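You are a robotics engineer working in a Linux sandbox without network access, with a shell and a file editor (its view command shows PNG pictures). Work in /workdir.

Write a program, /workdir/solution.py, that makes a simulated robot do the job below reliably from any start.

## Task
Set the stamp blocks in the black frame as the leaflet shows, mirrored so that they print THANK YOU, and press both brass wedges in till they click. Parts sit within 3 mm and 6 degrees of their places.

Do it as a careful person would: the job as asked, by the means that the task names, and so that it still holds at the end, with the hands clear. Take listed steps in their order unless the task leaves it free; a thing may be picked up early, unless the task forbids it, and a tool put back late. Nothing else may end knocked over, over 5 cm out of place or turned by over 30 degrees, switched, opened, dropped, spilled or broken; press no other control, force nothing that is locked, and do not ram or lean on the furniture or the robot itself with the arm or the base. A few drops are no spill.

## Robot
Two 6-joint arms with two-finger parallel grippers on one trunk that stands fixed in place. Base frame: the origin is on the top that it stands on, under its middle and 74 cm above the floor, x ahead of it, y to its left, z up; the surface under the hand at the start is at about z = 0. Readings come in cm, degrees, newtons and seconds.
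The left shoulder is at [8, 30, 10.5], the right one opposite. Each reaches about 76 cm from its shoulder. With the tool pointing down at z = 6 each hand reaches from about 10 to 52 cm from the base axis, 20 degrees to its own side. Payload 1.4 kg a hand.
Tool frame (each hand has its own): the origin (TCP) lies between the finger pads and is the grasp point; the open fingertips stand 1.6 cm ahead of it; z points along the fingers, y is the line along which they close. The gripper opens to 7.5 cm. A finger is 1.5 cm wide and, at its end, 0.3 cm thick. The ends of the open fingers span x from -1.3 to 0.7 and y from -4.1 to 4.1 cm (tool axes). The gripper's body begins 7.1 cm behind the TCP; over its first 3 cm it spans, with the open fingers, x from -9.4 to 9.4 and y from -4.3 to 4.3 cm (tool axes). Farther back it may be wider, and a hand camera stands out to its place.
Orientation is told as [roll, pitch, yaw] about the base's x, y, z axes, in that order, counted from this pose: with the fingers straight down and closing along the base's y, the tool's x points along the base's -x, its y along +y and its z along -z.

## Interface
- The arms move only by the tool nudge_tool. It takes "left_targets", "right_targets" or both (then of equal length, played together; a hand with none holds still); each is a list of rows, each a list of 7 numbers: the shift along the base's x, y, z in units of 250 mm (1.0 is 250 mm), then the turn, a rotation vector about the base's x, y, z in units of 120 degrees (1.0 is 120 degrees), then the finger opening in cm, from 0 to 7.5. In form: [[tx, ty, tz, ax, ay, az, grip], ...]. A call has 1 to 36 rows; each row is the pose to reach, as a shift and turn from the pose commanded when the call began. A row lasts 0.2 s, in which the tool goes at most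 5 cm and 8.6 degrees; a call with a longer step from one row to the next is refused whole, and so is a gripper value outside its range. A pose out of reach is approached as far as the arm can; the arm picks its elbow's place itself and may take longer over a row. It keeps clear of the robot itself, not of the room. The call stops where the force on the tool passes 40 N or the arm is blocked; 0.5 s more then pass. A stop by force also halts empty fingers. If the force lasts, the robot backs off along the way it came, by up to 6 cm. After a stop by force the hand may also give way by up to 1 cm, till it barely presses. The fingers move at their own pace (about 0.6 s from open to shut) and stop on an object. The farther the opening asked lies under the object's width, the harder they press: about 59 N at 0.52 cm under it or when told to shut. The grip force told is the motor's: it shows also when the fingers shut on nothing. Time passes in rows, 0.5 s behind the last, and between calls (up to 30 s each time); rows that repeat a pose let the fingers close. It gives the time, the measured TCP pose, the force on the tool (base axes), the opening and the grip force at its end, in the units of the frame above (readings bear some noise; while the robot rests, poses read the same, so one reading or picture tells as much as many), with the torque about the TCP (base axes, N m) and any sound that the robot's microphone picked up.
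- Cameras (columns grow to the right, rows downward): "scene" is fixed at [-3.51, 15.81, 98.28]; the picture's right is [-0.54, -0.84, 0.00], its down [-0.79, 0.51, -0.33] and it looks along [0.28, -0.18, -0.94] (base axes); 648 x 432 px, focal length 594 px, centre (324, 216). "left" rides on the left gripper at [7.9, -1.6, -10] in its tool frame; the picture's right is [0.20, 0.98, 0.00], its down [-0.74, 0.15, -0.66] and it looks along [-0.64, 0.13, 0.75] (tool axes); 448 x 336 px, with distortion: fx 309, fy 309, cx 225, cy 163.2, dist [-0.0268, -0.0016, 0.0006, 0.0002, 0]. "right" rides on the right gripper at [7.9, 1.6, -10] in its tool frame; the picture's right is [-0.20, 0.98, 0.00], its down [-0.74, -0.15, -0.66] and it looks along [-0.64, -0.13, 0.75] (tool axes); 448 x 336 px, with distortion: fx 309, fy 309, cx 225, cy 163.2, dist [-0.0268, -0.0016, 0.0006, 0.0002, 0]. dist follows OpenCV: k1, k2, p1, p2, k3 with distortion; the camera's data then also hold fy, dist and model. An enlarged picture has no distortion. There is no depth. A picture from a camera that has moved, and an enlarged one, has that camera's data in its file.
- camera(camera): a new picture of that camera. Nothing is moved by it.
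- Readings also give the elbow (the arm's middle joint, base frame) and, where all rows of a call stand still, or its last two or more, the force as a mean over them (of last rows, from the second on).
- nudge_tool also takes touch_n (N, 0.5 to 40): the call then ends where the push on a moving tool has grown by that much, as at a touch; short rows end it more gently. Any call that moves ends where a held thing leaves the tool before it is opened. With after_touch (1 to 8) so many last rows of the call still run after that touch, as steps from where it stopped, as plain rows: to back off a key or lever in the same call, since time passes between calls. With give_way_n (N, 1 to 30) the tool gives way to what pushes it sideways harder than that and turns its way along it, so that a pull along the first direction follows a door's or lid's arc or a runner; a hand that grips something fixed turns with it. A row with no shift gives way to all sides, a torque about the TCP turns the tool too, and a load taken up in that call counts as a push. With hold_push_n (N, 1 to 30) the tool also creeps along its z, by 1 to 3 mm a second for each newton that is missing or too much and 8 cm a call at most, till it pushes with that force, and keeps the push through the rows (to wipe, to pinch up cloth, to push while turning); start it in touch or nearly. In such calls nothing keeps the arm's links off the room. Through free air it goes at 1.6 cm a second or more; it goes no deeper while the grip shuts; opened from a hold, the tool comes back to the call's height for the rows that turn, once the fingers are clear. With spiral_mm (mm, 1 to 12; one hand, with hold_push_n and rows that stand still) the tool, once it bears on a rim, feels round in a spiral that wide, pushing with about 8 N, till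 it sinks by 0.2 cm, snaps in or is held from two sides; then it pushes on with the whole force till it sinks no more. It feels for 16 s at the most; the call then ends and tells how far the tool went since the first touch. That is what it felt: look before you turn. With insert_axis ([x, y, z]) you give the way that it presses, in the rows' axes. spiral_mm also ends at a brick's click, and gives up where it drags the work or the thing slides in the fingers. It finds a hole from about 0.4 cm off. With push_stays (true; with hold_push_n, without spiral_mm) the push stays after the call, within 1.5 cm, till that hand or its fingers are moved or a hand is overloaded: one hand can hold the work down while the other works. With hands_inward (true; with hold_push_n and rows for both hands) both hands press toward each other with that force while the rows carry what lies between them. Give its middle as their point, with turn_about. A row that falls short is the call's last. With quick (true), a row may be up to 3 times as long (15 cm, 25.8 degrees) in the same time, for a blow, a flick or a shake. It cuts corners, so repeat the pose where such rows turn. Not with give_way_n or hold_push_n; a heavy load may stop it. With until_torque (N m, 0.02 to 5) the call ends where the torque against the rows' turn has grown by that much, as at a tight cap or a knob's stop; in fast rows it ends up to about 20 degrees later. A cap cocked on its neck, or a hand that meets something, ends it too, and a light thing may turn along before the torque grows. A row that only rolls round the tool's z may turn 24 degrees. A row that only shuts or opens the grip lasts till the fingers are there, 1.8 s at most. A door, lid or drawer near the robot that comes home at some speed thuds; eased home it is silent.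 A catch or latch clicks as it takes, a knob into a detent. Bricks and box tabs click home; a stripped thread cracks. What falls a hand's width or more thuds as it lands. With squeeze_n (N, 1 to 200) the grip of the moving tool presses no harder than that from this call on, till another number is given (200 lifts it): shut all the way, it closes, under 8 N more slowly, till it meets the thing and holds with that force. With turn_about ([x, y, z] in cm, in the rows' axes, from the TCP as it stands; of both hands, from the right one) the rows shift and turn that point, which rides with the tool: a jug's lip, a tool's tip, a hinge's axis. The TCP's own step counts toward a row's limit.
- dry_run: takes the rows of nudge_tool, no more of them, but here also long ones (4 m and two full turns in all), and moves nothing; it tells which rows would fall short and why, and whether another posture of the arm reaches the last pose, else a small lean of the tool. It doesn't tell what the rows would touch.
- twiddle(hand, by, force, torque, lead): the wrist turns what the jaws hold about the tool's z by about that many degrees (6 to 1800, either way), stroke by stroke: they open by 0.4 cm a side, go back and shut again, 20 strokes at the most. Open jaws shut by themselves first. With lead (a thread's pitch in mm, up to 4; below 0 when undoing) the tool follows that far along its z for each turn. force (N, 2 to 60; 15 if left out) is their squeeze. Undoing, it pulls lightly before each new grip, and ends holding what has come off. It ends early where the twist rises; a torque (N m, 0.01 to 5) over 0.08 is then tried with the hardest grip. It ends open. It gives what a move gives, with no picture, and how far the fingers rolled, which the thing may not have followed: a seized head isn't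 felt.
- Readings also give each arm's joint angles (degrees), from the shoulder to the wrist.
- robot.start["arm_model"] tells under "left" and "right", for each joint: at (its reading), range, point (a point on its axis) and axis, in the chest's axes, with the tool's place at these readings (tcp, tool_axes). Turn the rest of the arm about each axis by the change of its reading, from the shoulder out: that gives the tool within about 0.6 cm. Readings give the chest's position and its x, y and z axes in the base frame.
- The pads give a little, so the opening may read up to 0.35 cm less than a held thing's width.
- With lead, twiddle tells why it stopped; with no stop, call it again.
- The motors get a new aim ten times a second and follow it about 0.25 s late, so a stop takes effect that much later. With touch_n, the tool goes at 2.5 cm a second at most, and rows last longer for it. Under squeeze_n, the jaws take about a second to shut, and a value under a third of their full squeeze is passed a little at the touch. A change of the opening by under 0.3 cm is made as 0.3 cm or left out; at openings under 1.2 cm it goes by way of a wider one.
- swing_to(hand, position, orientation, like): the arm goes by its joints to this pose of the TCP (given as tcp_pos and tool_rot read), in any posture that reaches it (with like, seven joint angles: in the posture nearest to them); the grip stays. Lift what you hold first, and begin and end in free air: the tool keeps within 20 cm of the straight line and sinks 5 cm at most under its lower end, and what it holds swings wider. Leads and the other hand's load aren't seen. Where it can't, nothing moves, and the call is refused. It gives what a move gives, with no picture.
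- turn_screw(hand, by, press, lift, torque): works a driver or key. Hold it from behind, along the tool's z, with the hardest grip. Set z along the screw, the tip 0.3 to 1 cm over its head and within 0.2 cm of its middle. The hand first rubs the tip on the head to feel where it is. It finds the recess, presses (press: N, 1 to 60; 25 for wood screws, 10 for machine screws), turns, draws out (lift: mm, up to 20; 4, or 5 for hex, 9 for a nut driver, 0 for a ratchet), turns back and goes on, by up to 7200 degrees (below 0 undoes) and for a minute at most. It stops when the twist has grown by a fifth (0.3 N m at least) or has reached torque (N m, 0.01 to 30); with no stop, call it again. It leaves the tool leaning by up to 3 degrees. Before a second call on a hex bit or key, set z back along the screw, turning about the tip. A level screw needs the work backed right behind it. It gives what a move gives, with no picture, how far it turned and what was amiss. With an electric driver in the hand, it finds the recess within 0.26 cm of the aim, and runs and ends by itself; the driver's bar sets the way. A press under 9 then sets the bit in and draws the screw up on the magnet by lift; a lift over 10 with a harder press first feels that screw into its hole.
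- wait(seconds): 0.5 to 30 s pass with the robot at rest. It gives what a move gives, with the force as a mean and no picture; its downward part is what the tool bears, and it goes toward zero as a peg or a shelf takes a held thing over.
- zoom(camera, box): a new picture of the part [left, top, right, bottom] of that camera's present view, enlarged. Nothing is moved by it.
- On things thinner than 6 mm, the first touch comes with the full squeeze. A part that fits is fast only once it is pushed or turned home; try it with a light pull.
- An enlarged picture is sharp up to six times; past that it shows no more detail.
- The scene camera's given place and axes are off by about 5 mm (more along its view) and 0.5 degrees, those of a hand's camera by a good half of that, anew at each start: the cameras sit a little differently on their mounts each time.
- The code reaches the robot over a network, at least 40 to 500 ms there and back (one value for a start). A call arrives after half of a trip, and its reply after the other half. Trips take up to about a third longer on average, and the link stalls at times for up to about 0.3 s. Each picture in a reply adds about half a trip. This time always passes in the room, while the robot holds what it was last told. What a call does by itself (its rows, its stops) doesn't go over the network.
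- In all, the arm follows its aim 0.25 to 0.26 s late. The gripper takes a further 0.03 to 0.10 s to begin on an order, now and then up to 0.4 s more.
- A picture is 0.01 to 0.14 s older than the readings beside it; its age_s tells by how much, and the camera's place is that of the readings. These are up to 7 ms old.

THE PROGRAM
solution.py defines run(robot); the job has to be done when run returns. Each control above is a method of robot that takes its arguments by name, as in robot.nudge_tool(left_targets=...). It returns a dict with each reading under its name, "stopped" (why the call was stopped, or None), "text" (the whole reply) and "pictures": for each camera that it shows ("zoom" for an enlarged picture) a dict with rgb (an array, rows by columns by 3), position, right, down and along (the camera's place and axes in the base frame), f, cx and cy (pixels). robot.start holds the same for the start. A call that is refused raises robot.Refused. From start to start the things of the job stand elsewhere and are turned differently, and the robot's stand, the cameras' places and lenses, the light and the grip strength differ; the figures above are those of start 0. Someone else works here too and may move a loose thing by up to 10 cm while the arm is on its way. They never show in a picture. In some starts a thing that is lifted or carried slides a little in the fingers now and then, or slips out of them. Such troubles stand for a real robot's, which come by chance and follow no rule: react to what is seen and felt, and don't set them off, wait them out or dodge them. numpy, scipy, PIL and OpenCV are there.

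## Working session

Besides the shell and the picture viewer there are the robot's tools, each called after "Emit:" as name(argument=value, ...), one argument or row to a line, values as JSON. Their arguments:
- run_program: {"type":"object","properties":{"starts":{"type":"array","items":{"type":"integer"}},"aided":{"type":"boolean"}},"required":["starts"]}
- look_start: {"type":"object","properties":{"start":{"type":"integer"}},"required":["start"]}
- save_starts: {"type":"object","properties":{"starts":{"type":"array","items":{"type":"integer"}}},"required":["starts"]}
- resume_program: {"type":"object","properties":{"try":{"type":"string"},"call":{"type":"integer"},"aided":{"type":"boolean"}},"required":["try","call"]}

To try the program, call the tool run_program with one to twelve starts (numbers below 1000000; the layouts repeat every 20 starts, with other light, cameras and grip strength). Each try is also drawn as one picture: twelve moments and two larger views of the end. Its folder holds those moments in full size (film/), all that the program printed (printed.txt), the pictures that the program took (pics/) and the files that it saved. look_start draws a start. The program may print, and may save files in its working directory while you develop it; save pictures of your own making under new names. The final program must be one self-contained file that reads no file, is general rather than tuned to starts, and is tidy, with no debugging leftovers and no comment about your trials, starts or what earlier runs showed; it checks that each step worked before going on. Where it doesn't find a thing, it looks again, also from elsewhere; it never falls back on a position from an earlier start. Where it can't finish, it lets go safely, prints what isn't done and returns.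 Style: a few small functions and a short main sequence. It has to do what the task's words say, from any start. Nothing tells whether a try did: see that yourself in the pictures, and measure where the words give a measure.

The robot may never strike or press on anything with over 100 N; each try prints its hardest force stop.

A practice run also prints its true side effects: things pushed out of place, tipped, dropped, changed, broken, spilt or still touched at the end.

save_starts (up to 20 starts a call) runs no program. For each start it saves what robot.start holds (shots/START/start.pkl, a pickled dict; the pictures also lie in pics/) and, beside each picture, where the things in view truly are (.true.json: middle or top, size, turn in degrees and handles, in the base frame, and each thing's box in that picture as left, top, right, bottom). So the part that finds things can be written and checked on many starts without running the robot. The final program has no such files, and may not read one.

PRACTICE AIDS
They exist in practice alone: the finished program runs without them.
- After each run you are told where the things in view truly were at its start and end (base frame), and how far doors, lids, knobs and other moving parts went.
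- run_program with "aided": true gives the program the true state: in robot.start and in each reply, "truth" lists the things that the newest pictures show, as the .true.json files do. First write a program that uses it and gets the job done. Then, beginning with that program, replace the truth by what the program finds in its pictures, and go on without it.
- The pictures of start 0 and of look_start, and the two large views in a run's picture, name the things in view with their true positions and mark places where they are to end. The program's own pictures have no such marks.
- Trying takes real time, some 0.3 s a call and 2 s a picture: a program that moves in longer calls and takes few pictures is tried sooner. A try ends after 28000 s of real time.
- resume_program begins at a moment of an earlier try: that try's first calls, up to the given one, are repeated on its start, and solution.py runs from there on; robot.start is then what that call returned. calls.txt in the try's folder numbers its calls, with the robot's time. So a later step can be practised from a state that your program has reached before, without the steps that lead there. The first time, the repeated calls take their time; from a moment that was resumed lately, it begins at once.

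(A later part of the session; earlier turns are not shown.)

```bash
cd /workdir; cat dev/src/h_plan.py; cat dev/src/f_arm.py
```

```text
# ---------------------------------------------------------------- planning grips and stops

HOVER = 4.0
PLAY = 1.1
STOP_COST = 2.5


class Slot:
    """The place of one part in the frame."""

    def __init__(self, room, row, index):
        self.room, self.row, self.name = room, row, ROWS[row][index]
        x, half = 1.6 * index - CHANNEL[0], (WEDGE if self.name == 'wedge' else BLOCK).half
        self.local = pose([x + half[0] + .012 * index, CHANNEL_Y[row], half[2]])

    @property
    def pose(self):
        return self.room.frame @ self.local

    def takes(self, part):
        return part.sure and part.name == self.name


def weakness(shape, tools):
    """What it costs that the pads cover little of a part, for tool poses in the part's axes."""
    x, z = lattice(np.arange(-3, .7, .1), np.arange(-1.5, TIP, .1)).T
    pad = np.c_[x, 0 * x, z][x > -.55 - .9 * (TIP - z)]
    covered = (np.abs(carried(tools, pad)) < shape.half).all(-1).sum(-1) * .01
    return np.where(covered > .45, 1 / covered.clip(.45), np.inf)


def grips(shape):
    """Firm grips, as tool poses in a part's axes."""
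    closings = np.array([turn(Z, 0), turn(Z, 180), turn(Z, 90), turn(Z, -90), turn(X, 90), turn(X, -90)])
    leans = np.add.outer([0, 15, 30, 36, 40, 50, 54, 60, 75], [0, 90, 180, 270]).ravel()
    axes = (closings[:, None] @ turn(Y, leans) @ DOWN).reshape(-1, 4, 4)
    middles = np.clip(-np.multiply.outer([0, .6, 1.3], axes[:, :3, 2]), .32 - shape.half, shape.half - .32)
    tools = (pose(middles) @ axes @ pose([-.07, 0, .5 - TIP])).reshape(-1, 4, 4)
    return tools[weakness(shape, tools) < 1.65]


GRIPS = {shape: grips(shape) for shape in (BLOCK, WEDGE)}
SKEWS = np.array([pose([shift, 0, 1]) @ turn(axis, 16) @ pose(-Z)
                  for shift in (0, -.5, .5, -.9, .9) for axis in unit(lattice((0, -1, 1), [0], (0, -1, 1)))])


def width(shape, grip):
    return 2 * np.abs(grip[..., :3, 1]) @ shape.half


def backed_off(tools, distance=HOVER):
    return pose(distance * unit(Z - tools[..., :3, 2])) @ tools


def strain(arm, part, frames, grip, more_boxes=()):
    """What it costs to hold a part at these poses by these grips; infinite where that can't be done."""
    tools, (least, steepest) = frames @ grip, (.12, 56) if grip.size > 16 else (-.1, 62)
    lean = np.degrees(np.arccos(np.clip(-tools[..., 2, 2], -1, 1)))
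    cost, ok = (lean / 45) ** 2, lean < steepest
    for failure in arm.failures:
        cost += 8 * (norm(tools[..., :3, 3] - failure[:3, 3], axis=-1) < 1.5) * ((tools * failure)[..., :3, :3].sum((-1, -2)) > 2.9)
    if ok.any():
        angles = arm.calibration.angles_for(np.array([tools[ok], backed_off(tools[ok])]))
        room_left = joint_room(angles - arm.calibration.state[2]).min(0)
        cost[ok] += 4 * (1 - room_left.clip(0, 18) / 18) ** 2
        ok[ok] = room_left > 3
    if ok.any():
        opening = np.broadcast_to(width(part.shape, grip) + PLAY, ok.shape)[ok]
        down, over = angles[:, room_left > 3]
        gaps = arm.gaps(down, opening, arm.room.boxes(arm, part) + list(more_boxes), .5)
        own = np.minimum(arm.own_gaps(arm.calibration.readings(down), opening), arm.own_gaps(arm.calibration.readings(over), OPEN))
        cost[ok] += .08 / gaps.clip(.05) + 5 * np.exp(-own / .7) + 20 * (.3 - own).clip(0)
        ok[ok] = (gaps > least) & (own > -.4)
    return np.where(ok, cost, np.inf)


def seating_strain(arm, part, slot, grip):
    """The same for a part in its slot, flipped as each of its twins; the fingers must not touch its neighbour."""
    neighbours = [(other.pose, other.shape.half + [-.15, .9, 0]) for other in arm.room.parts
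                  if other.seated and norm(other.place - slot.pose[:3, 3]) < 2.5]
    return np.where(np.abs(grip[:, 1, 1]) > .9, 1.5 * strain(arm, part, slot.pose @ part.twins[:, None], grip, neighbours), np.inf)


def stops(room, part):
    """Poses on free spots of the mat: upright or, for a part that isn't, also lying."""
    places = carried(room.mat, lattice(np.arange(-20, 20.1, 2), np.arange(-9, 9.1, 2), [1.2]))
    gaps = np.min([box_gap(places, *box) for box in room.solids(part)], 0)
    merits, chosen = gaps.clip(0, 4.5) - norm(places - (room.frame[:3, 3] + part.place) / 2, axis=1) / 20, []
    for _ in range(7):
        chosen.append(places[merits.argmax()])
        merits[norm(places - chosen[-1], axis=1) < 7] -= 3
    rests = [pose()] + ([turn(X, 90), turn(X, -90), turn(Y, 90), turn(Y, -90)] if part.pose[2, 2] < .8 else [])
    frames = (pose(np.array(chosen))[:, None, None] @ turn(Z, np.arange(0, 360, 30))[:, None] @ np.array(rests)).reshape(-1, 4, 4)
    frames[:, 2, 3] = MAT[2] + np.abs(frames[:, 2, :3]) @ part.shape.half
    return frames


def onward(arms, part, slot, frames):
    """What it costs to get a part into its slot by way of a stop: from each of these, and held by each arm and grip."""
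    tools = GRIPS[part.shape]
    table = np.array([strain(arm, part, frames[:, None], tools) for arm in arms])
    direct, held = np.array([seating_strain(arm, part, slot, tools).min(0) for arm in arms]), np.inf
    for _ in range(4):
        resting = STOP_COST + (table + (weakness(part.shape, tools) + np.minimum(direct, held))[:, None]).min((0, 2))
        held = (table + resting[:, None]).min(1)
    return resting, held


def choose_grip(arms, part, slot, inertia):
    """The arm and the tool pose with which to take a part for the cheapest way to its slot; askew where it is tight.

    Inertia is the cost of leaving the spot over which a hand hovers.
    """
    square = GRIPS[part.shape]
    for skews in (SKEWS[:1], SKEWS):
        tools = square @ skews[:, None]
        flaws = weakness(part.shape, tools) + 2 * (skews[:, 1, 1:2] < .99)
        here = np.stack([flaws + strain(arm, part, part.pose, tools)
                         + inertia * (apart(arm.tool, backed_off(part.pose @ tools)) / 3).clip(0, 1) for arm in arms], 1)
        if here.min() < 3.4 + inertia:
            break
    rest = np.array([seating_strain(arm, part, slot, square).min(0) + (0 if slot.takes(part) else np.inf) for arm in arms])
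    if (here + rest).min() > here.min() + STOP_COST + 1:
        rest = np.minimum(rest, onward(arms, part, slot, stops(arms[0].room, part))[1])
    if np.isinf((here + rest).min()):
        arms[0].room.forget(part, 5)
        raise Trouble('there is no room for the fingers')
    skew, side, best = np.unravel_index((here + rest).argmin(), here.shape)
    return arms[side], part.pose @ tools[skew, best]


def choose_place(arms, arm, slot):
    """The stop at which to set down the part in the hand, or None if it can go straight to its slot."""
    part, grip = arm.load, inv(arm.hold)[None]
    direct = seating_strain(arm, part, slot, grip)[:, 0] + (0 if slot.takes(part) else np.inf)
    if direct.min() > STOP_COST + 1:
        frames = stops(arm.room, part)
        total = strain(arm, part, frames, grip) + onward(arms, part, slot, frames)[0].clip(0, 99)
        if total.min() < direct.min():
            return frames[total.argmin()]
    if np.isinf(direct.min()):
        raise Trouble('the part cannot be set down')
    return None


# ---------------------------------------------------------------- moving and looking

OPEN = 7.5
INWARD_SWING = 81
FRICTION = np.array([.18, .28, .26, .35, .35, .26])
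STIFFNESS = np.array([140, 140, 140, 17.5, 17.5, 17.5])  # N cm a degree
CHANCE = np.random.default_rng(0)


class Arm:
    """One arm. Tool poses given to it and told by it are true ones; joint angles are as its motors read them."""

    def __init__(self, robot, name, room):
        self.robot, self.name, self.room = robot, name, room
        self.side = 1 if name == 'left' else -1
        self.foot = pose([*robot.start['arm_model'][name]['point'][0][:2], 0])
        self.command, self.lens = self.reading(robot.start), View(robot.start['pictures'][name])
        self.mount = inv(self.command) @ self.lens.pose
        self.calibration, self.doubts = Calibration(self.foot, self.mount), 0
        self.grip, self.opening, self.load, self.hold = OPEN, OPEN, None, None
        self.goal, self.retreat, self.failures, self.push = None, None, [], 0 * Z
        self.note(self.command)

    def reading(self, reply):
        axes = Rotation.from_euler('xyz', reply[self.name + '_tool_rot'], degrees=True).as_matrix()
        return pose(reply[self.name + '_tcp_pos'], axes) @ DOWN

    def note(self, reading):
        self.joints = backward(inv(self.foot) @ reading)
        self.calibration.moved(self.joints)
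        if self.load:
            self.load.pose = self.tool @ self.hold

    @property
    def tool(self):
        return self.calibration.tool(self.joints)

    def nudge(self, commands):
        """Runs through these commanded poses."""
        steps = between(self.command, np.array(commands)) / np.repeat([25, 120], 3)
        try:
            reply = self.robot.nudge_tool(**{self.name + '_targets': np.c_[steps, [self.grip] * len(steps)].tolist()})
        except self.robot.Refused:
            raise Trouble('a move was refused') from None
        halted = reply['stopped'] or 'out of reach' in reply['text']
        self.command, self.push = (self.reading(reply), 0 * Z) if halted else (commands[-1], self.push)
        self.room.clicks += reply['text'].count('snap') - reply['text'].count('pop')
        self.opening = reply[self.name + '_opening']
        self.note(self.reading(reply))
        if self.load and self.opening < .7:
            self.room.forget(self.load)
            self.load = None
            raise Trouble('the part has slipped out of the fingers')
        if halted:
            raise Trouble('the hand was stopped')

        self.grip = opening
        self.nudge([self.command])

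    def led(self, rows):
        """The commands for these joint angles: each joint is led by as much as friction holds it back."""
        lead = backward(inv(self.foot) @ self.command) - self.joints
        heading, aims = np.clip(np.nan_to_num(lead) / FRICTION, -1, 1), []
        extra = np.clip(np.nan_to_num(lead) - heading * FRICTION, -FRICTION, FRICTION)
        for before, joints in zip([self.joints, *rows], rows):
            heading = np.clip(heading + (joints - before) / .08, -1, 1)
            aims.append(joints + heading * FRICTION + extra * (extra * heading > 0) * np.exp(-np.abs(joints - self.joints)))
        return self.foot @ forward(np.array(aims))[0]

    def follow(self, paths, pace):
        """Runs along paths of closely spaced joint angles, easing in and out; pace is the share of the top speed."""
        rows = []
        for path in paths:
            tools = forward(path)[0]
            steps = between(tools[:-1], tools[1:])
            way = np.r_[0, np.maximum(norm(steps[:, :3], axis=1) / 4, norm(steps[:, 3:], axis=1) / 6.5).cumsum()] / pace
            marks = way[-1] * np.sin(np.linspace(0, np.pi / 2, int(way[-1] * np.pi / 2) + 2)[1:-1]) ** 2
            rows += list(path[np.r_[np.searchsorted(way, marks), -1, -1]])
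        commands = self.led(rows)
        for piece in np.array_split(commands, len(commands) // 36 + 1):
            self.nudge(piece)

    def joints_for(self, tools):
        joints = self.calibration.readings(self.calibration.angles_for(tools))
        if joint_room(joints).min() < -1:
            raise Trouble('a pose is out of reach')
        return joints

    def glide(self, tools, pushes, pace=.3):
        """Goes in straight lines through these poses, pushing at each with a force in newtons."""
        shares, point, paths = np.linspace(0, 1, 60)[:, None], self.hold[:3, 3] if self.load else TIP * Z, []
        for start, end, before, push in zip([self.tool, *tools], tools, [self.push, *pushes], pushes):
            joints = self.joints_for(stepped(start, shares * between(start, end)))
            paths.append(joints + torques(joints, point, before + shares * (push - before)) / STIFFNESS)
        self.push = pushes[-1]
        self.follow(paths, pace)

    def let_up(self):
        """Ends a push without leaving the spot."""
        if self.push.any():
            self.glide([self.tool], [0 * Z], .5)

    def reach(self, tool, within):
        """Goes straight to a pose close by and corrects till it is within so many centimetres."""
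        for _ in range(4):
            if apart(self.tool, tool) > within:
                self.glide([tool], [0 * Z])
        if apart(self.tool, tool) > within + .35:
            raise Trouble('something holds the hand up')

    def gaps(self, angles, opening, boxes, most):
        """How far hand and forearm keep off the boxes at these true joint angles."""
        tools, links = forward(angles)
        foot = stepped(self.foot, self.calibration.state[0])
        wrists = links[..., 3, :, :] @ turn(Y, 180 - FOREARM_BEND - angles[..., 3])
        return np.minimum(hand_gaps(foot @ tools, self.side, opening, boxes, most), clearance(foot @ wrists, FOREARM_BALLS, boxes, most))

    def own_gaps(self, joints, opening):
        """How much nearer the robot would let the hand come to its own upper arm, the arms' feet or the trunk."""
        tools, links = forward(joints)
        feet = [(pose([0, y, 3.75]), FOOT_CORE) for y in (0, -2 * self.foot[1, 3])]
        return np.min([hand_gaps(inv(links[..., 1, :, :]) @ tools, self.side, opening, [UPPER_ARM_CORE], 6.9) - 3.9,
                       hand_gaps(tools, self.side, opening, feet, 5.75) - 2.75, (INWARD_SWING + self.side * joints[..., 0]) / 3], 0)

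    def free_air(self, joints):
        """How far the arm and its load keep off everything, and above low things, at these joint angles."""
        boxes = self.room.boxes(self, self.load) + [(pose(), (99, 99, 2))]
        opening = self.opening if self.load else OPEN
        gaps = np.minimum(self.gaps(joints + self.calibration.state[2], opening, boxes, 3), self.own_gaps(joints, opening) + 1)
        if self.load:
            gaps = np.minimum(gaps, clearance(self.calibration.tool(joints) @ self.hold, np.array([[0, 0, 0, 1.7]]), boxes, 3))
        return gaps

    def find_way(self, joints):
        """An arc through free air to these joint angles."""
        def paths(bends, count):
            shares = np.linspace(0, 1, count)[:, None, None]
            return self.joints + shares * (joints - self.joints) + np.sin(np.pi * shares) ** .6 * bends

        span = min(1, np.abs(joints - self.joints).max() / 25)
        need = self.free_air(np.array([self.joints, joints])) - .3
        need = np.minimum(need + span * np.c_[0:8:25j, 8:0:25j], 2.2).min(1)[:, None]
        bends = np.outer([0, 4, 8, 13], [0, -span, 0, 0, 0, 0])
        for spread in (3, 6, 12, 24, 0):
            tried = paths(bends, 25)
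            spare = np.minimum(self.free_air(tried) - need, joint_room(tried) + 1).min(0).clip(None, 0)
            best = bends[spare.argmax()]
            if spare.max() == 0:
                break
            bends = best + spread * CHANCE.normal(size=(100, 6)) * np.linspace(0, 1, 100)[:, None]
        if spare.max() < -1.2:
            raise Trouble('there is no free way')
        return paths(best, 1000)[:, 0]

    def withdraw(self):
        """Comes back up from where the hand went down."""
        retreat, self.retreat = self.retreat, None
        self.let_up()
        if retreat is not None:
            self.reach(retreat, 1)

    def travel(self, joints):
        """Goes to these joint angles once the other arm is parked, with open fingers unless they hold something."""
        if self.room.busy not in (None, self):
            self.room.busy.park()
        self.room.busy = self
        self.withdraw()
        self.grip = 0 if self.load else OPEN
        self.follow([self.find_way(joints)], 1)
        miss = between(*self.foot @ forward(np.array([joints, self.joints]))[0])
        self.command = stepped(self.command, miss * np.clip(norm(miss[:3]) / .6, .2, 1))

    def hover(self, goal, over):
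        """Goes to a pose over a goal; the goal is remembered in case it fails."""
        self.goal = goal
        self.travel(self.joints_for(over))

    def park(self):
        self.travel(self.joints_for(pose([25, 39 * self.side, 10.5]) @ DOWN))
        self.room.busy = None

    def masked(self, view):
        """Marks the fingers in a picture from this hand."""
        finger = np.r_[FINGER, [(-.6, 2.2, -5.6, 1.4)]] + [0, self.opening / 2, 0, 0]
        for balls in (finger, finger * [1, -1, 1, 1], np.array([(-.8, y, z, 1.5) for y in (-6, 6) for z in (-7.5, -9)])):
            rims = (balls[:, None, :3] + (balls[:, None, 3:] + .25) * unit(lattice(*[(-1, 0, 1)] * 3))).reshape(-1, 3)
            corners = view.pixels(carried(self.tool, rims)).clip(-9999, 9999).astype(np.int32)
            cv2.fillConvexPoly(view.free, cv2.convexHull(corners), 0)
        return view

    def picture(self, points=None):
        """A picture without distortion: of the whole view, or enlarged round these points."""
        size = self.lens.size
        box = np.r_[0, 0, size]
        if points is not None:
            self.lens.pose = self.calibration.camera(self.joints)
            pixels = self.lens.pixels(points)
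            extent = size * np.clip((np.ptp(pixels, axis=0) / size).max(), 1 / 6, 1)
            corner = np.clip((pixels.min(0) + pixels.max(0) - extent) / 2, 0, size - extent)
            box = np.r_[corner, corner + extent]
        view = View(self.robot.zoom(camera=self.name, box=[int(side) for side in box])['pictures']['zoom'])
        self.note(view.pose @ inv(self.mount))
        view.pose = self.calibration.camera(self.joints)
        return self.masked(view)

    def close_up(self, place):
        across = self.calibration.camera(self.joints)[:3, :2].T
        return self.picture(place + 2.6 * np.r_[across, -across])

    def look(self):
        """A picture of the whole view, which also corrects the calibration."""
        view = self.picture()
        seen = locate_camera(view, self.room.mat, self.calibration.doubt())
        if seen is not None:
            self.doubts = 0 if self.calibration.learn(*seen) else self.doubts + 1
            if self.doubts > 1:
                self.calibration = Calibration(self.foot, self.mount)
                self.calibration.moved(self.joints)
                self.calibration.learn(*seen)
        view.pose = self.calibration.camera(self.joints)
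        return view

    def viewpoints(self):
        """Some joint readings at which the camera looks down from free air, and its poses there."""
        joints = CHANCE.uniform([-105, -25, 45, 145, -40, -112], [35, 65, 160, 215, 40, 112], (16000, 6))
        joints[:, 0] *= self.side
        joints[:, 3] -= joints[:, 1] + joints[:, 2]
        joints = joints[joint_room(joints) > 4]
        cameras = self.calibration.camera(joints)
        tips = carried(cameras @ inv(self.mount), TIP * Z[None])[:, 0]
        good = (cameras[:, 2, 2] < -.6) & (cameras[:, 2, 3] < 29) & (tips[:, 2] > 7)
        good[good] = self.free_air(joints[good]) >= 2.2
        return joints[good], cameras[good]

    def sights(self, cameras, points):
        """How well cameras at these poses would show each point, from 0 to 1."""
        self.lens.pose, self.lens.free[:] = self.calibration.camera(self.joints), 0
        self.lens.free[25:-25, 25:-25] = 1
        local = carried(inv(cameras), points)
        distance = norm(local, axis=-1)
        steep = (cameras[:, None, 2, 3] - points[:, 2]) / distance
        return self.masked(self.lens).shows(carried(self.lens.pose, local)) * (distance < 36) * ((steep - .4) * 5).clip(0, 1)
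```

```bash
cd /workdir; cat dev/src/a_head.py dev/src/b_kin.py dev/src/e_room.py dev/src/g_scan.py
```

```text
"""Sets the stamp blocks and the two wedges in the frame, in the leaflet's order.

The grid on the craft mat tells where a hand's camera truly is, and so calibrates the arms as they
work. Parts are measured by fitting boxes to their edges. A planner finds the grips, with stops on
the mat where a part has to be stood up, turned round or passed to the other hand.
Lengths are in cm, angles in degrees; poses are 4 x 4 matrices, often stacked.
"""
import cv2
import numpy as np
from scipy import ndimage
from scipy.spatial.transform import Rotation

X, Y, Z = np.eye(3)
norm = np.linalg.norm
inv = np.linalg.inv


class Trouble(Exception):
    """A step did not work out."""


# ---------------------------------------------------------------- poses

def pose(place=(0, 0, 0), axes=np.eye(3)):
    place = np.asarray(place, float)
    out = np.zeros(np.broadcast_shapes(place.shape[:-1], axes.shape[:-2]) + (4, 4))
    out[..., :3, :3], out[..., :3, 3], out[..., 3, 3] = axes, place, 1
    return out


def turn(axis, degrees=1.0):
    vectors = np.radians(np.asarray(degrees, float))[..., None] * axis
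    return pose(axes=Rotation.from_rotvec(vectors.reshape(-1, 3)).as_matrix().reshape(vectors.shape + (3,)))


def stepped(frames, step):
    """The poses shifted by step[:3] and turned about their own origin by the vector step[3:]."""
    return pose(frames[..., :3, 3] + step[..., :3], (turn(step[..., 3:]) @ frames)[..., :3, :3])


def between(first, second):
    """The step that leads from the first pose to the second."""
    axes = second[..., :3, :3] @ np.swapaxes(first[..., :3, :3], -1, -2)
    vectors = Rotation.from_matrix(axes.reshape(-1, 3, 3)).as_rotvec(degrees=True)
    return np.concatenate([second[..., :3, 3] - first[..., :3, 3], vectors.reshape(axes.shape[:-1])], -1)


def apart(first, second):
    """How far two poses are apart; ten degrees count as a centimetre."""
    return norm(between(first, second) / np.repeat([1, 10], 3), axis=-1)


def carried(frames, points):
    return points @ np.swapaxes(frames[..., :3, :3], -1, -2) + frames[..., None, :3, 3]


def unit(vectors):
    return vectors / np.maximum(norm(vectors, axis=-1, keepdims=True), 1e-9)


def lattice(*values):
    return np.stack(np.meshgrid(*values, indexing='ij'), -1).reshape(-1, len(values))


# ---------------------------------------------------------------- the arms' build

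DOWN = turn(Y, 180)
SHOULDER = np.array([2.0, 0, 10.5])
UPPER_ARM, FOREARM, FOREARM_BEND, WRIST = 26.4, 25.22, 13.76, 7.4
TCP = np.array([4.39, 0, 16.63])
LOWEST = np.array([-140, -88, 22, -88, -88, -118])
HIGHEST = np.array([140, 118, 175, 88, 88, 118])


def forward(joints):
    """Tool pose and the poses of the six joints, seen from the arm's foot."""
    swing, shoulder, elbow, wrist, roll, spin = np.moveaxis(joints, -1, 0)
    links = [turn(Z, swing)]
    for offset, axis, angle in ((SHOULDER, Y, shoulder), (UPPER_ARM * Z, Y, elbow - FOREARM_BEND),
                                (FOREARM * Z, Y, wrist + FOREARM_BEND - 180), (-WRIST * Z, X, roll), (0 * Z, Z, spin)):
        links.append(links[-1] @ pose(offset) @ turn(axis, angle))
    return links[-1] @ DOWN @ pose(TCP), np.stack(links, -3)


def backward(tool):
    """Joint angles for tool poses seen from the arm's foot; not a number where it is too far."""
    centre = tool[..., :3, 3] - tool[..., :3, :3] @ TCP
    swing = np.degrees(np.arctan2(centre[..., 1], centre[..., 0]))
    axes = turn(Z, -swing) @ tool @ DOWN
    pitch = np.arctan2(axes[..., 0, 2], axes[..., 2, 2])
    out = norm(centre[..., :2], axis=-1) + WRIST * np.sin(pitch) - SHOULDER[0]
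    up = centre[..., 2] + WRIST * np.cos(pitch) - SHOULDER[2]
    cosine = (out ** 2 + up ** 2 - UPPER_ARM ** 2 - FOREARM ** 2) / (2 * UPPER_ARM * FOREARM)
    bend = np.arccos(np.where(np.abs(cosine) < 1, cosine, np.nan))
    shoulder = np.arctan2(out, up) - np.arctan2(FOREARM * np.sin(bend), UPPER_ARM + FOREARM * np.cos(bend))
    shoulder, elbow = np.degrees(shoulder), np.degrees(bend) + FOREARM_BEND
    roll = np.degrees(np.arcsin(np.clip(-axes[..., 1, 2], -1, 1)))
    spin = np.degrees(np.arctan2(axes[..., 1, 0], axes[..., 1, 1]))
    return np.stack([swing, shoulder, elbow, np.degrees(pitch) + 180 - shoulder - elbow, roll, spin], -1)


def joint_room(joints):
    """Degrees left to the nearest end of a joint's range."""
    return np.nan_to_num(np.minimum(joints - LOWEST, HIGHEST - joints).min(-1), nan=-90)


def torques(joints, point, force):
    """What a force at a point of the tool does to each joint, in N cm."""
    tool, links = forward(joints)
    axes = (links[..., :3, :3] @ np.array([Z, Y, Y, Y, X, Z])[..., None])[..., 0]
    return (np.cross(axes, carried(tool, point[None]) - links[..., :3, 3]) * force[..., None, :]).sum(-1)


class Calibration:
    """A Kalman filter for what parts an arm's readings from the truth.

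    Its state has six numbers each for: the foot's pose, the camera's mount, and per joint the
    offset, the sag under the hand's weight, the play taken up by that weight, the play taken up
    by the last move, and a rest that is forgotten as the joint moves on.
    """
    MEAN = np.array([[0, 0, -.3, 0, -.8, 0], [0] * 6, [0] * 6, [0, .012, .006, .03, .035, 0],
                     [0, 0, 0, .05, .07, .04], [-.1, -.02, 0, 0, -.04, -.03], [0] * 6])
    SPREAD = np.array([[1.5, 1.5, .4, .5, .5, 1], [.25] * 6, [.8, .5, .6, 2.5, 2.5, 3.5], [0, .008, .008, .01, .012, 0],
                       [0, 0, 0, .06, .06, .1], [.05, .04, .04, .04, .05, .08], [.07, .05, .07, .1, .1, .15]])

    def __init__(self, foot, mount):
        self.foot, self.mount = foot, mount
        self.state = self.MEAN.copy()
        self.covariance = np.diag(self.SPREAD.ravel() ** 2)
        self.joints, self.heading = np.zeros(6), np.zeros(6)

    def heading_for(self, joints):
        return np.clip(self.heading + (joints - self.joints) / .4, -1, 1)

    def moved(self, joints):
        keep = np.ones((7, 6))
        keep[6] = np.exp(-np.abs(joints - self.joints) / 25 - norm(joints - self.joints) / 100)
        self.state *= keep
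        self.covariance = self.covariance * np.outer(keep, keep) + np.diag(((1 - keep ** 2) * self.SPREAD ** 2).ravel())
        self.joints, self.heading = joints, self.heading_for(joints)

    def errors(self, joints, state):
        lever = torques(joints, np.array([-3.8, 0, -11]), -Z)
        terms = np.stack(np.broadcast_arrays(1.0, lever, np.tanh(lever / .2), self.heading_for(joints), 1.0), -2)
        return (state[..., 2:, :] * terms).sum(-2)

    def tool(self, joints, state=None):
        """Where the tool truly is at these joint readings."""
        state = self.state if state is None else state
        return stepped(self.foot, state[..., 0, :]) @ forward(joints + self.errors(joints, state))[0]

    def camera(self, joints, state=None):
        state = self.state if state is None else state
        return self.tool(joints, state) @ stepped(self.mount, state[..., 1, :])

    def angles_for(self, tool):
        """The true joint angles at which the tool has these poses."""
        return backward(inv(stepped(self.foot, self.state[0])) @ tool)

    def readings(self, angles):
        return angles - self.errors(np.nan_to_num(angles - self.state[2]), self.state)

    def slopes(self, state):
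        camera = self.camera(self.joints, state)
        nudged = self.camera(self.joints, state + 1e-4 * np.eye(42).reshape(42, 7, 6))
        return camera, between(camera, nudged).T / 1e-4

    def doubt(self):
        """Covariance of the camera's pose."""
        slopes = self.slopes(self.state)[1]
        return slopes @ self.covariance @ slopes.T

    def learn(self, seen, noise):
        """Takes in a measured camera pose, unless it is too far from the expected one."""
        state = self.state
        for _ in range(3):
            camera, slopes = self.slopes(state)
            surprise = between(camera, seen) + slopes @ (state - self.state).ravel()
            weights = inv(slopes @ self.covariance @ slopes.T + noise)
            gain = self.covariance @ slopes.T @ weights
            state = self.state + (gain @ surprise).reshape(7, 6)
        if surprise @ weights @ surprise > 80:
            return False
        self.state, self.covariance = state, self.covariance - gain @ slopes @ self.covariance
        return True


# ---------------------------------------------------------------- what is in the way

LEAFLET_LEAN = 34
TIP = 1.6
WALLS = ([(-.5 * Z, (6.27, 4.77, .5)), (0 * Z, (6.27, 1.085, 1))]
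         + [(3.99 * way * Y, (6.27, .78, 1)) for way in (1, -1)] + [(5.51 * way * X, (.76, 4.77, 1)) for way in (1, -1)])


def finger_balls():
    balls = [(-9.2, 1.8, -5.4, .3)]
    for z in (1.42, .95, .4, -.3, -1.2, -2.4, -4.2):
        radius = np.interp(z, (-5.5, -1, 0, TIP), (1.5, .55, .37, .16))
        back = np.interp(z, (-5.2, TIP), (-9.4, -.55)) + 1.6 * radius
        balls += [(x, radius + .04 * (TIP - z), z, radius) for x in np.linspace(back, .7 - radius, 3)]
    return np.array(balls)


FINGER = finger_balls()
PALM = np.array([(x, y, -7.7, 1.9) for x in (-8.2, -4.4, -.7) for y in (-3.2, 0, 3.2)]
                + [(-4.4, 0, -11.5, 3.7), (-4.4, 0, -17, 4.4), (4, -.8, -11.7, 2), (8.6, -1.5, -11.5, 2)])
FOREARM_BALLS = np.array([(0, 0, 0, 4.5), (0, 0, -7, 4), (0, 0, -14, 4)])
UPPER_ARM_CORE, FOOT_CORE = (pose(14.2 * Z), (.2, .25, 15)), (1.5, 8.3, 0)


def box_gap(points, frame, half):
    beyond = np.abs((points - frame[:3, 3]) @ frame[:3, :3]) - half
    return norm(beyond.clip(0), axis=-1) + beyond.max(-1).clip(None, 0)


def clearance(tools, balls, boxes, most):
    """The least gap between the balls at each tool pose and any box, up to most."""
    centres, radii = carried(tools, balls[:, :3]), balls[:, 3]
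    gaps = np.full(tools.shape[:-2], float(most))
    middles, reach = centres.mean(-2), (norm(balls[:, :3] - balls[:, :3].mean(0), axis=1) + radii).max()
    for frame, half in boxes:
        near = box_gap(middles, frame, half) < reach + gaps
        gaps[near] = np.minimum(gaps[near], (box_gap(centres[near], frame, half) - radii).min(-1))
    return gaps


def hand_gaps(tools, side, opening, boxes, most):
    """The same for both fingers and the rest of the left (1) or right (-1) hand."""
    fingers = [clearance(tools @ pose(np.multiply.outer(opening / 2 * way, Y)), FINGER * [1, way, 1, 1], boxes, most) for way in (1, -1)]
    return np.min(fingers + [clearance(tools, PALM * [1, side, 1, 1], boxes, most)], 0)


class Room:
    """What is known of the table: the mat, the frame, the leaflet and the parts."""

    def __init__(self, mat):
        self.mat, self.frame, self.leaflet = mat, None, None
        self.parts, self.views = [], []
        self.busy, self.lost_at, self.clicks = None, None, 0

    def boxes(self, arm, but=None):
        """Everything that this arm has to keep off, as poses and half sizes."""
        sides = [(pose([30, 60 * arm.side, 0]), (60, 5, 90))]
        trunk = [(pose(), (3.8, 5, 90)), (pose(), (6, 6, 3))]
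        other_arm = [(pose([18, -36 * arm.side, 0]), (20, 11, 50)), (pose([6, -30 * arm.side, 0]), (6, 8.5, 20))]
        foot, width = (self.mat @ pose([0, MAT[1], -MAT[2]]), 60) if self.leaflet is None else (self.leaflet, 23)
        leaflet = [(foot @ turn(X, -LEAFLET_LEAN) @ pose([0, 4, 14]), (width, 5, 19))]
        parts = [(part.pose, part.shape.half) for part in self.parts if part is not but]
        return self.ground() + sides + trunk + other_arm + leaflet + parts

    def ground(self):
        """The table, the mat, and the frame's floor and walls as boxes."""
        walls = [] if self.frame is None else [(self.frame @ pose(place), half) for place, half in WALLS]
        return [(pose(-9 * Z), (99, 99, 9)), (self.mat @ pose(-MAT[2] * Z), MAT)] + walls

    def solids(self, but=None):
        """The parts and the frame as boxes."""
        frame = [] if self.frame is None or but is FRAME else [(self.frame, FRAME.half)]
        return frame + [(part.pose, part.shape.half) for part in self.parts if part is not but]

    def forget(self, part, within=0):
        """Leaves a part, and loose ones within so many centimetres of it, to be found anew."""
        self.parts = [other for other in self.parts if other.seated or norm(other.place - part.place) > within]
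        self.lost_at = part.place

    def colours(self, points):
        """How blue, how warm and how colourless the pictures so far show these points."""
        total = sum(sample(np.dstack(view.colours()).astype(np.float32), view.pixels(points)) for view in self.views)
        return total / (total.sum(-1, keepdims=True) + .1)

    def find_frame(self):
        """The frame's middle, with x along the rows toward the brass marks."""
        top = MAT[2] + 2 * FRAME.half[2]
        pattern = [(0, 0, *FRAME.half[:2], 2), (0, 0, *FRAME.half[:2] + 2, -1)]
        found = self.mat @ pose((top - MAT[2]) * Z)
        for reach, turns in (((22, 22), np.arange(-90, 90, 6)), ((10, 9), np.arange(-4, 4.1))):
            found = find_pattern(lambda points: self.colours(points) @ [-1, -1, 1], pattern, found, reach, turns)
        ways = found @ FLIPS[:2] @ pose(-FRAME.half[2] * Z)
        marks = self.colours(carried(ways, lattice((5.2, 5.5, 5.8), CHANNEL_Y, [1])))[..., 1].sum(1)
        self.move_frame(ways[marks.argmax() if self.frame is None else apart(ways, self.frame).argmin()])
        self.parts = [part for part in self.parts if part.seated or box_gap(part.place, self.frame, FRAME.half) > 0]

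    def move_frame(self, frame):
        for part in self.parts:
            part.pose = frame @ inv(self.frame) @ part.pose if part.seated else part.pose
        self.frame = frame

    def find_leaflet(self):
        """The middle of the leaflet's foot, with x along it."""
        pattern = [(0, 3, 21, 3, 1), (0, -2, 21, 2, -1), (24, 1, 3, 2, -1), (-24, 1, 3, 2, -1)]
        self.leaflet = find_pattern(lambda points: self.colours(points) @ [-1, -1, 1], pattern,
                                    self.mat @ pose([0, MAT[1] + 7, -MAT[2]]), (50, 20), np.arange(-30, 31, 2))

    def on_table(self, place):
        """Whether a part may lie there, rather than be one of those drawn on the leaflet."""
        along, behind, _ = (99, 0, 0) if self.leaflet is None else carried(inv(self.leaflet), place[None])[0]
        return place[0] < 56 and (abs(along) > 24 or behind < -.5)

    def height(self, points):
        """Of the table, the mat, the frame or the seated parts under these points."""
        boxes = self.ground() + [(part.pose, part.shape.half) for part in self.parts if part.seated]
        return np.max([(np.abs(carried(inv(frame), points)[..., :2]) < half[:2]).all(-1) * (frame[2, 3] + half[2])
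                       for frame, half in boxes], 0)

    def at_frame(self, place):
        return self.frame is not None and box_gap(place, self.frame, FRAME.half) < 1.6


# ---------------------------------------------------------------- finding the parts

CELLS = lattice(np.arange(4, 54, 2.), np.arange(-40, 41, 2.), [.5])


def measure(arm, place, known=None):
    """Looks closely at a place and gives the part there, brought up to date, or None."""
    room, view = arm.room, arm.close_up(place)
    hiders = room.solids(but=known)
    merit, share, shape, found = find_part(view, room, place, hiders, known)
    there = [part for part in room.parts if norm(part.place - found[:3, 3]) < 1.2 or part is known]
    least = 1.2 if not known and room.height(found[None, :3, 3])[0] > MAT[2] else .55
    if merit < least or share < (.3 if known else .65) or any(part.seated for part in there) or not room.on_table(found[:3, 3]):
        return None
    part = min([part for part in there if part.shape is shape] or [Part(shape, found)], key=lambda part: norm(part.place - found[:3, 3]))
    part.seen_at(view, found, hiders)
    stale = there + [other for other in room.parts if shape is BLOCK and part.name and other.name == part.name and not other.seated]
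    room.parts = [other for other in room.parts if other not in stale] + [part]
    return part


def scan(arm):
    """Looks round from where the hand is, notes new parts and looks again at doubtful ones.

    Gives the picture, or None if the camera's pose is too unsure for that.
    """
    view = arm.look()
    if np.trace(arm.calibration.doubt()[:3, :3]) > .5 ** 2:
        return None
    for part in [part for part in arm.room.parts if not (part.sure or part.seated or part is arm.load)]:
        if part in arm.room.parts and arm.sights(view.pose[None], part.place[None]) * part.novelty(view.eye[None]) > .25:
            measure(arm, part.place, part)
    for place in spots(view, arm.room):
        measure(arm, place)
    return view


def survey(arms, done, near=None):
    """Looks over the table with both hands, first near a place if one is given, until done() or all is seen."""
    room = arms[0].room
    wanted = np.ones(len(CELLS)) if near is None else .3 + 4 * (norm(CELLS - near, axis=1) < 13)
    on_mat = room.height(CELLS) > 0
    for arm in sorted(arms, key=lambda arm: arm is not room.busy):
        own = (CELLS[:, 1] * arm.side > -1) | (arm is not room.busy)
        for _ in range(11):
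            joints, cameras = arm.viewpoints()
            sights = arm.sights(cameras, CELLS)
            gains, grid = sights @ (wanted * own), sights @ on_mat
            settled_in = np.trace(arm.calibration.covariance[12:18, 12:18]) < 1.5
            best = (gains * (np.clip(grid / 20, .6, 1) if settled_in else np.clip(grid / 60, .1, 1))
                    / (1 + np.abs(joints - arm.joints).max(1) / 200)).argmax()
            if done() or gains[best] < 8:
                break
            arm.travel(joints[best])
            view = scan(arm)
            if view is not None:
                room.views.append(view)
                bare = sample(np.float32(~view.colours()[2]), view.pixels(CELLS))
                wanted *= 1 - arm.sights(view.pose[None], CELLS)[0] * (.6 + .4 * bare)


def look_at(arms, place, worth):
    """Brings a hand's camera to where it shows a place well; worth rates the camera's places."""
    options = []
    for arm in arms:
        joints, cameras = arm.viewpoints()
        eyes = cameras[:, :3, 3]
        merits = (arm.sights(cameras, place + lattice(*[(-1.5, 1.5)] * 2, [0])).min(1) * worth(eyes) / (15 + norm(eyes - place, axis=1))
                  / (1 + np.abs(joints - arm.joints).max(1) / 300) * (1 if arm is arm.room.busy else .7))
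        options.append((merits.max(), arm, joints[merits.argmax()]))
    _, arm, joints = max(options, key=lambda option: option[0])
    arm.travel(joints)
    return arm


def examine(arms, part):
    """Looks at a doubtful part from up to three new sides; forgets it if it isn't there."""
    room, misses = arms[0].room, 0
    for _ in range(3):
        if part.sure or part not in room.parts or len(part.seen_from) > 8:
            return
        arm = look_at(arms, part.place, part.novelty)
        arm.look()
        if measure(arm, part.place, part) is None:
            misses += 1
            part.seen_from = np.r_[part.seen_from, unit(carried(inv(part.pose), arm.calibration.camera(arm.joints)[None, :3, 3]))]
            if misses > 1:
                room.forget(part)


def measure_frame(arms, arm):
    """Corrects the frame's pose by a picture from this hand; seeks it anew if it isn't there."""
    room, view = arm.room, arm.look()
    fits = [fit(view, FRAME, room.frame @ pose(shift), np.diag([.5, .5, .02, .1, .1, 3]) ** 2, .4, room.solids(but=FRAME))
            for shift in lattice(*[(-.6, 0, .6)] * 2, [0])]
    found, support, share = max(fits, key=lambda entry: entry[1] - 2 * apart(room.frame, entry[0]))
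    if share < .15:
        raise Trouble('the frame cannot be seen from here')
    top = carried(found, lattice(*[np.linspace(-.92, .92, 13)] * 2, [1]) * FRAME.half)
    if support < -2 * share or sample(view.on_mat, view.pixels(top[view.shows(top)])).mean() > .03:
        room.views = []
        survey(arms, lambda: False, room.frame[:3, 3])
        room.find_frame()
        raise Trouble('the frame is not where it was')
    room.move_frame(stepped(room.frame, between(room.frame, found) * [1, 1, 0, 0, 0, 1]))
```

```bash
cd /workdir; cat dev/src/i_work.py dev/src/j_main.py; cat dev/t_plan8.py; cat dev/t_side.py; cat dev/build.py
```

```text
# ---------------------------------------------------------------- handling

def locate(arms, name):
    """The loose part of this name that was seen last, or else one that has to be stood up before it can be read."""
    room = arms[0].room

    def loose(wanted):
        return [part for part in room.parts[::-1] if part.name == wanted and not part.seated]

    for part in [part for part in room.parts if not part.seated]:
        if room.at_frame(part.place) or part.name is None and not loose(name):
            examine(arms, part)
    if not loose(name) and (len(room.parts) < 12 or not loose(None)):
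        survey(arms, lambda: loose(name), room.lost_at)
    for part in loose(name) + loose(None):
        examine(arms, part)
        if part in loose(name) + loose(None):
            return part
    raise Trouble('it was not found')


def plan_grip(arms, part, slot):
    """Hovers over a part till a close look bears out the plan; gives the arm and the tool pose for the grip."""
    looked = None
    for inertia in (.6, .6, 2, 6, 20):
        arm, tool = choose_grip(arms, part, slot, inertia)
        if looked is arm and apart(arm.tool, backed_off(tool)) < 1.4:
            return arm, tool
        arm.hover(tool, backed_off(tool))
        scan(arm)
        looked = arm
        if measure(arm, part.place, part) is not part:
            arm.room.forget(part)
            raise Trouble('the part is not where it was')
        if part.name not in (slot.name, None):
            raise Trouble('this is another block')
    raise Trouble('the part cannot be made out')


def squared(hold):
    """How a part sits once the fingers have shut on it: in the middle, with two faces flat on the pads."""
    normal = hold[:3, np.abs(hold[1, :3]).argmax()]
    return stepped(hold, np.r_[0, -hold[1, 3], 0, np.degrees(np.cross(normal * np.sign(normal[1]), Y))])


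def take(arms, part, slot):
    """Grips a part, checks that by the finger opening and lifts it. Gives the arm."""
    arm, tool = plan_grip(arms, part, slot)
    size = width(part.shape, inv(part.pose) @ tool)
    arm.goal, arm.retreat = tool, backed_off(tool)
    arm.set_grip(size + PLAY)
    arm.reach(backed_off(tool, 2), .25)
    arm.reach(tool, .12)
    arm.hold = squared(inv(arm.tool) @ part.pose)
    arm.set_grip(0)
    if not width(part.shape, inv(arm.hold)) - .45 < arm.opening < size + .2:
        arm.room.forget(part)
        arm.set_grip(size + PLAY)
        raise Trouble('the fingers did not close on the part')
    arm.load, arm.room.lost_at = part, None
    arm.withdraw()
    return arm


def see_load(arm):
    """Measures how the part sits between the fingers, where it may have slid. Tells whether that came out clearly."""
    part, view, tool = arm.load, arm.close_up(arm.load.place), arm.tool
    view.free[:] = 1
    axes = np.kron(np.eye(2), tool[:3, :3])
    spread = axes @ np.diag([.2, .15, .2, 1, 2, 1]) ** 2 @ axes.T
    near_finger, fits = pose([-2, np.sign(arm.mount[1, 3]) * (arm.opening / 2 + .95), -2.5]), []
    for aside, slide, pitch in lattice((-.15, 0, .15), (-.6, -.3, 0, .3), (-9, 0, 9)):
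        hiders = [(tool @ pose(aside * Y) @ near_finger, (2.7, 1.1, 4.1))]
        start = tool @ stepped(arm.hold, np.array([.74 * slide, aside, .66 * slide, 0, pitch, 0]))
        found, support, _ = fit(view, part.shape, start, spread, .2, hiders)
        fits.append((support + .3 * part.shows_sign(view, found, hiders) - .4 * abs(slide) - .04 * abs(pitch), support, found))
    _, support, found = max(fits, key=lambda entry: entry[0])
    if support > .25:
        arm.hold = inv(tool) @ found
    return support > .25


def release(arm):
    arm.let_up()
    arm.load, arm.retreat = None, backed_off(arm.tool)
    arm.set_grip(arm.opening + .2 + PLAY)
    arm.withdraw()


def put_down(arm, stop):
    """Sets the part in the hand down at a stop and looks at it there."""
    part = arm.load
    arm.hover(stop @ inv(arm.hold), backed_off(stop @ inv(arm.hold)))
    scan(arm)
    see_load(arm)
    tool = stop @ inv(arm.hold)
    if np.isinf(strain(arm, part, stop, inv(arm.hold)[None])) or min(box_gap(stop[:3, 3], *box) for box in arm.room.solids(part)) < 1.8:
        raise Trouble('the part cannot be set down there')
    arm.retreat = backed_off(tool)
    arm.reach(pose(.7 * Z) @ tool, .3)
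    arm.glide([pose(-.1 * Z) @ tool], [-Z], .15)
    release(arm)
    part.seen_from = part.seen_from[:0]
    measure(arm, part.place, part)


WAYS_IN = {  # along, across, up, roll; the push along, across, up
    BLOCK: np.array([(.45, .25, .8, 8, 0, 0, -1.5), (.45, -.25, .8, 8, 0, -2, -1.5), (.45, -.2, .1, 8, 0, -.5, -3), (.45, 0, 0, 0, 0, 0, -1)]),
    WEDGE: np.array([(0, .25, 1.4, 8, -1, 0, 0), (0, .25, .8, 8, -1, 0, -1.5), (0, -.25, .8, 8, -1, -2, -1.5),
                     (0, -.2, .25, 8, -.5, -.5, -4), (0, 0, .15, 0, 0, 0, -3)])}


def sink(arm, slot, tool, way):
    """Lands one edge of the part in the channel, slides that edge to the wall and lets the part sink along it."""
    arm.reach(tool(.45, *way[0, 1:2], 3, way[0, 3]), .4)
    arm.reach(tool(.45, *way[0, 1:2], 1.6, way[0, 3]), .2)
    arm.glide([tool(*row) for row in way[:, :4]], way[:, 4:] @ slot.pose[:3, :3].T, .2)
    return arm.load.place[2] - slot.pose[2, 3] < .45


def insert(arms, arm, slot):
    """Sets the part in the hand into its channel and slides it up to its neighbour."""
    part = arm.load
    twin = part.twins[seating_strain(arm, part, slot, inv(arm.hold)[None]).argmin()]

    def tool(along, across, up, roll=0):
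        return slot.pose @ pose([along, across, up]) @ turn(X, roll) @ twin @ inv(arm.hold)

    arm.hover(tool(0, 0, 0), tool(.45, 0, 3.8))
    measure_frame(arms, arm)
    if not see_load(arm) or np.isinf(seating_strain(arm, part, slot, inv(arm.hold)[None]).min()):
        raise Trouble('the part has slid in the fingers')
    arm.retreat = tool(.45, 0, 3.8)
    if not sink(arm, slot, tool, WAYS_IN[part.shape]):
        raise Trouble('the part did not go into the channel')
    if part.shape is BLOCK:
        arm.glide([tool(-.1, 0, .05)], [-1.5 * slot.pose[:3, 0]], .2)
    release(arm)
    part.pose = slot.pose @ twin


def sits(arm, part, slot):
    """Looks whether a part stands in its slot and shows the right sign the right way round."""
    view, hiders, sights = arm.close_up(part.place), arm.room.solids(but=part), []
    for shift in (0, .3, .6, .9):
        found, support, _ = fit(view, part.shape, pose(shift * slot.pose[:3, 0]) @ part.pose, np.diag([.12, .12, .05, 1.5, 1.5, 1.5]) ** 2, .2, hiders)
        sights.append((support + .45 * part.shows_sign(view, found, hiders) - .2 * shift, norm(found[:3, 3] - part.place)))
    return max(sights)[0] > .15 and max(sights)[1] < .42


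def check_seat(arms, arm, part, slot):
    """Counts a part as seated if it looks so from where the hand is, or else from above."""
    if not sits(arm, part, slot):
        arm = look_at(arms, part.place, lambda eyes: unit(eyes - part.place)[:, 2].clip(0, .85) ** 2)
        arm.look()
        if not sits(arm, part, slot):
            measure(arm, part.place, part)
            raise Trouble('the part does not sit in its slot')
    part.seated = True


def press(arms, slot):
    """Pushes a wedge down, and a little against the blocks, with the shut fingertips; harder each time, till it clicks."""
    room, clicks = arms[0].room, arms[0].room.clicks
    wedge = min(room.parts, key=lambda part: norm(part.place - slot.pose[:3, 3]))
    off_the_blocks = pose(lattice([.4, .2, .55, .2], [0], WEDGE.half[2:]))
    tips = off_the_blocks @ turn(Z, np.arange(0, 360, 90)) @ DOWN @ pose([-.07, 0, -TIP])
    costs = np.array([strain(arm, wedge, pose(Z) @ slot.pose, tips) + .3 * (arm is not room.busy) + [0, .5, 0, .5] for arm in arms])
    side, best = np.unravel_index(costs.argmin(), costs.shape)
    arm = arms[side]

    def tool(up):
        return pose(up * Z) @ slot.pose @ tips[best]

    arm.hover(tool(1), tool(3))
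    measure_frame(arms, arm)
    arm.retreat = tool(3)
    arm.set_grip(0)
    arm.reach(tool(.7), .15)
    arm.glide([tool(.1)], [-2 * Z], .2)
    for force in (15, 21, 27, 32, 36):
        if room.clicks <= clicks:
            arm.glide([tool(between(tool(0), arm.tool)[2] - .1)], [-force * (Z + .1 * slot.pose[:3, 0])])
    arm.withdraw()
    arm.failures += [arm.goal] * (room.clicks <= clicks)


def lock(arms, slot):
    """Presses a row's wedge home, and the one before again if a click is still owing."""
    for row in range(slot.row, -1, -1):
        if slot.room.clicks <= slot.row:
            press(arms, Slot(slot.room, row, ROWS[row].index('wedge')))
    if slot.room.clicks <= slot.row:
        raise Trouble('it did not click')


def advance(arms, slot):
    """Takes the part for a slot one step on: into the slot or to a stop. Tells whether it is in."""
    arm = next((arm for arm in arms if arm.load), None) or take(arms, locate(arms, slot.name), slot)
    part, stop = arm.load, choose_place(arms, arm, slot)
    if stop is not None:
        put_down(arm, stop)
        return False
    insert(arms, arm, slot)
    check_seat(arms, arm, part, slot)
    return True


def keep_trying(arms, step, slot):
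    """Repeats a step till it is done; a goal at which it fails is shunned from then on."""
    for _ in range(16):
        for arm in arms:
            arm.goal = None
        try:
            if step(arms, slot) is not False:
                return
        except Trouble as trouble:
            print(f'{slot.name}: {trouble}')
            for arm in arms:
                arm.failures += [] if arm.goal is None else [arm.goal]
    raise Trouble(f'the {slot.name} could not be set')


def get_bearings(arms):
    room = arms[0].room
    for arm in arms:
        arm.park()
    room.views.append(View(arms[0].robot.camera(camera='scene')['pictures']['scene']))
    survey(arms, lambda: False)
    room.find_frame()
    room.find_leaflet()
    room.parts = [part for part in room.parts if room.on_table(part.place)]


def clear_away(arms):
    """Sets down whatever is still held and takes the hands away."""
    for arm in sorted(arms, key=lambda arm: arm is not arm.room.busy):
        for _ in range(6):
            try:
                if arm.load:
                    frames = stops(arm.room, arm.load)
                    put_down(arm, frames[strain(arm, arm.load, frames, inv(arm.hold)[None]).argmin()])
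                if arm is arm.room.busy:
                    arm.park()
            except Trouble:
                arm.failures += [] if arm.goal is None else [arm.goal]


def run(robot):
    room = Room(find_mat(View(robot.start['pictures']['scene'])))
    arms = [Arm(robot, name, room) for name in ('left', 'right')]
    slots = [Slot(room, row, index) for row, index in np.ndindex(2, 6)]
    try:
        get_bearings(arms)
        while slots:
            keep_trying(arms, advance, slots[0])
            if slots[0].name == 'wedge':
                keep_trying(arms, lock, slots[0])
            slots.pop(0)
    except Trouble as trouble:
        print(f'Not done: {", ".join(slot.name for slot in slots)} ({trouble})')
    clear_away(arms)
from t_plan import *
from t_plan7 import rebuild
room,arms,p=rebuild('019_start6',6); room.find_leaflet=None
slot=Slot(room,1,0); p.evidence[:2,8]=3
for k in range(1):
    t0=time.time()
    arm,tool=choose_grip(arms,p,slot,.6); g=inv(p.pose)@tool; q=arm.calibration.readings(arm.calibration.angles_for(np.array([tool,backed_off(tool)])))
    print(arm.name,q[0].round(),'own',arm.own_gaps(q,np.array([width(p.shape,g)+PLAY,OPEN])),'weak',weakness(p.shape,g[None]),'w',width(p.shape,g),strain(arm,p,p.pose,g[None]),time.time()-t0)
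    arm.failures.append(tool)
import resource; print('peak MB',resource.getrusage(resource.RUSAGE_SELF).ru_maxrss/1e3)
from ds import *
import re,collections
np.set_printoptions(precision=2,suppress=True,linewidth=220)
class R: start=pickle.load(open('/workdir/shots/0/start.pkl','rb'))
ARM=Arm(R,'left',None)
def data():
    out=[]; why=collections.Counter()
    for st in (6,26,46):
        for name,side,qs,t in pickle.load(open(f'../runs/023_start{st}/dry.pkl','rb')):
            m=np.ones(6) if name=='left' else np.array([-1,1,1,1,-1,-1])
            if 'REFUSED' in t: why[t[:60]]+=1; continue
            short=[]
            if 'every row' not in t:
                g=re.search(r'short: row ([^(]*)\((.*?);',t); short=[int(x) for x in re.findall(r'\d+',g.group(1))]; why[g.group(2)[7:].strip()]+=1
            out.append(((name=='left')==(side==1),(qs*m)[12:],np.isin(np.arange(13,36),short)))
    return out,why
if __name__=='__main__':
    out,why=data(); print(why)
    for own in (True,False):
        D=[o for o in out if o[0]==own]; Q=np.array([o[1] for o in D]); B=np.array([o[2] for o in D])
        first=np.where(B.any(1),B.argmax(1),23); marg=(first-.5)*.3-4.1
        print('own' if own else 'across',len(D),'margin pct',np.percentile(marg,[0,25,50,75,90,97,99,100]))
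        G=ARM.own_gaps(Q,3.2)
        for lo,hi in ((-9,-2),(-2,-1),(-1,-.5),(-.5,0),(0,.3),(.3,.6),(.6,1),(1,1.5),(1.5,9)):
            s=(G>lo)&(G<=hi); print('  ',lo,hi,s.sum(),'refused %.2f'%B[s].mean() if s.any() else '')
        T=forward(Q[:,14])[0]
        for i in np.argsort(-marg)[:22]: print('  m %.1f'%marg[i],Q[i,14].round(),'tip',carried(T[i],TIP*Z[None])[0].round(1),'z',T[i,:3,2],'y',T[i,:3,1],'model %.1f'%G[i,14])
import glob,sys
s=''.join(open(f).read() for f in sorted(glob.glob('/workdir/dev/src/*.py'))).rstrip()+'\n'
open('/workdir/dev/sol.py','w').write(s)
if len(sys.argv)>1: open('/workdir/solution.py','w').write(s+(open(sys.argv[1]).read() if sys.argv[1]!='final' else ''))
```

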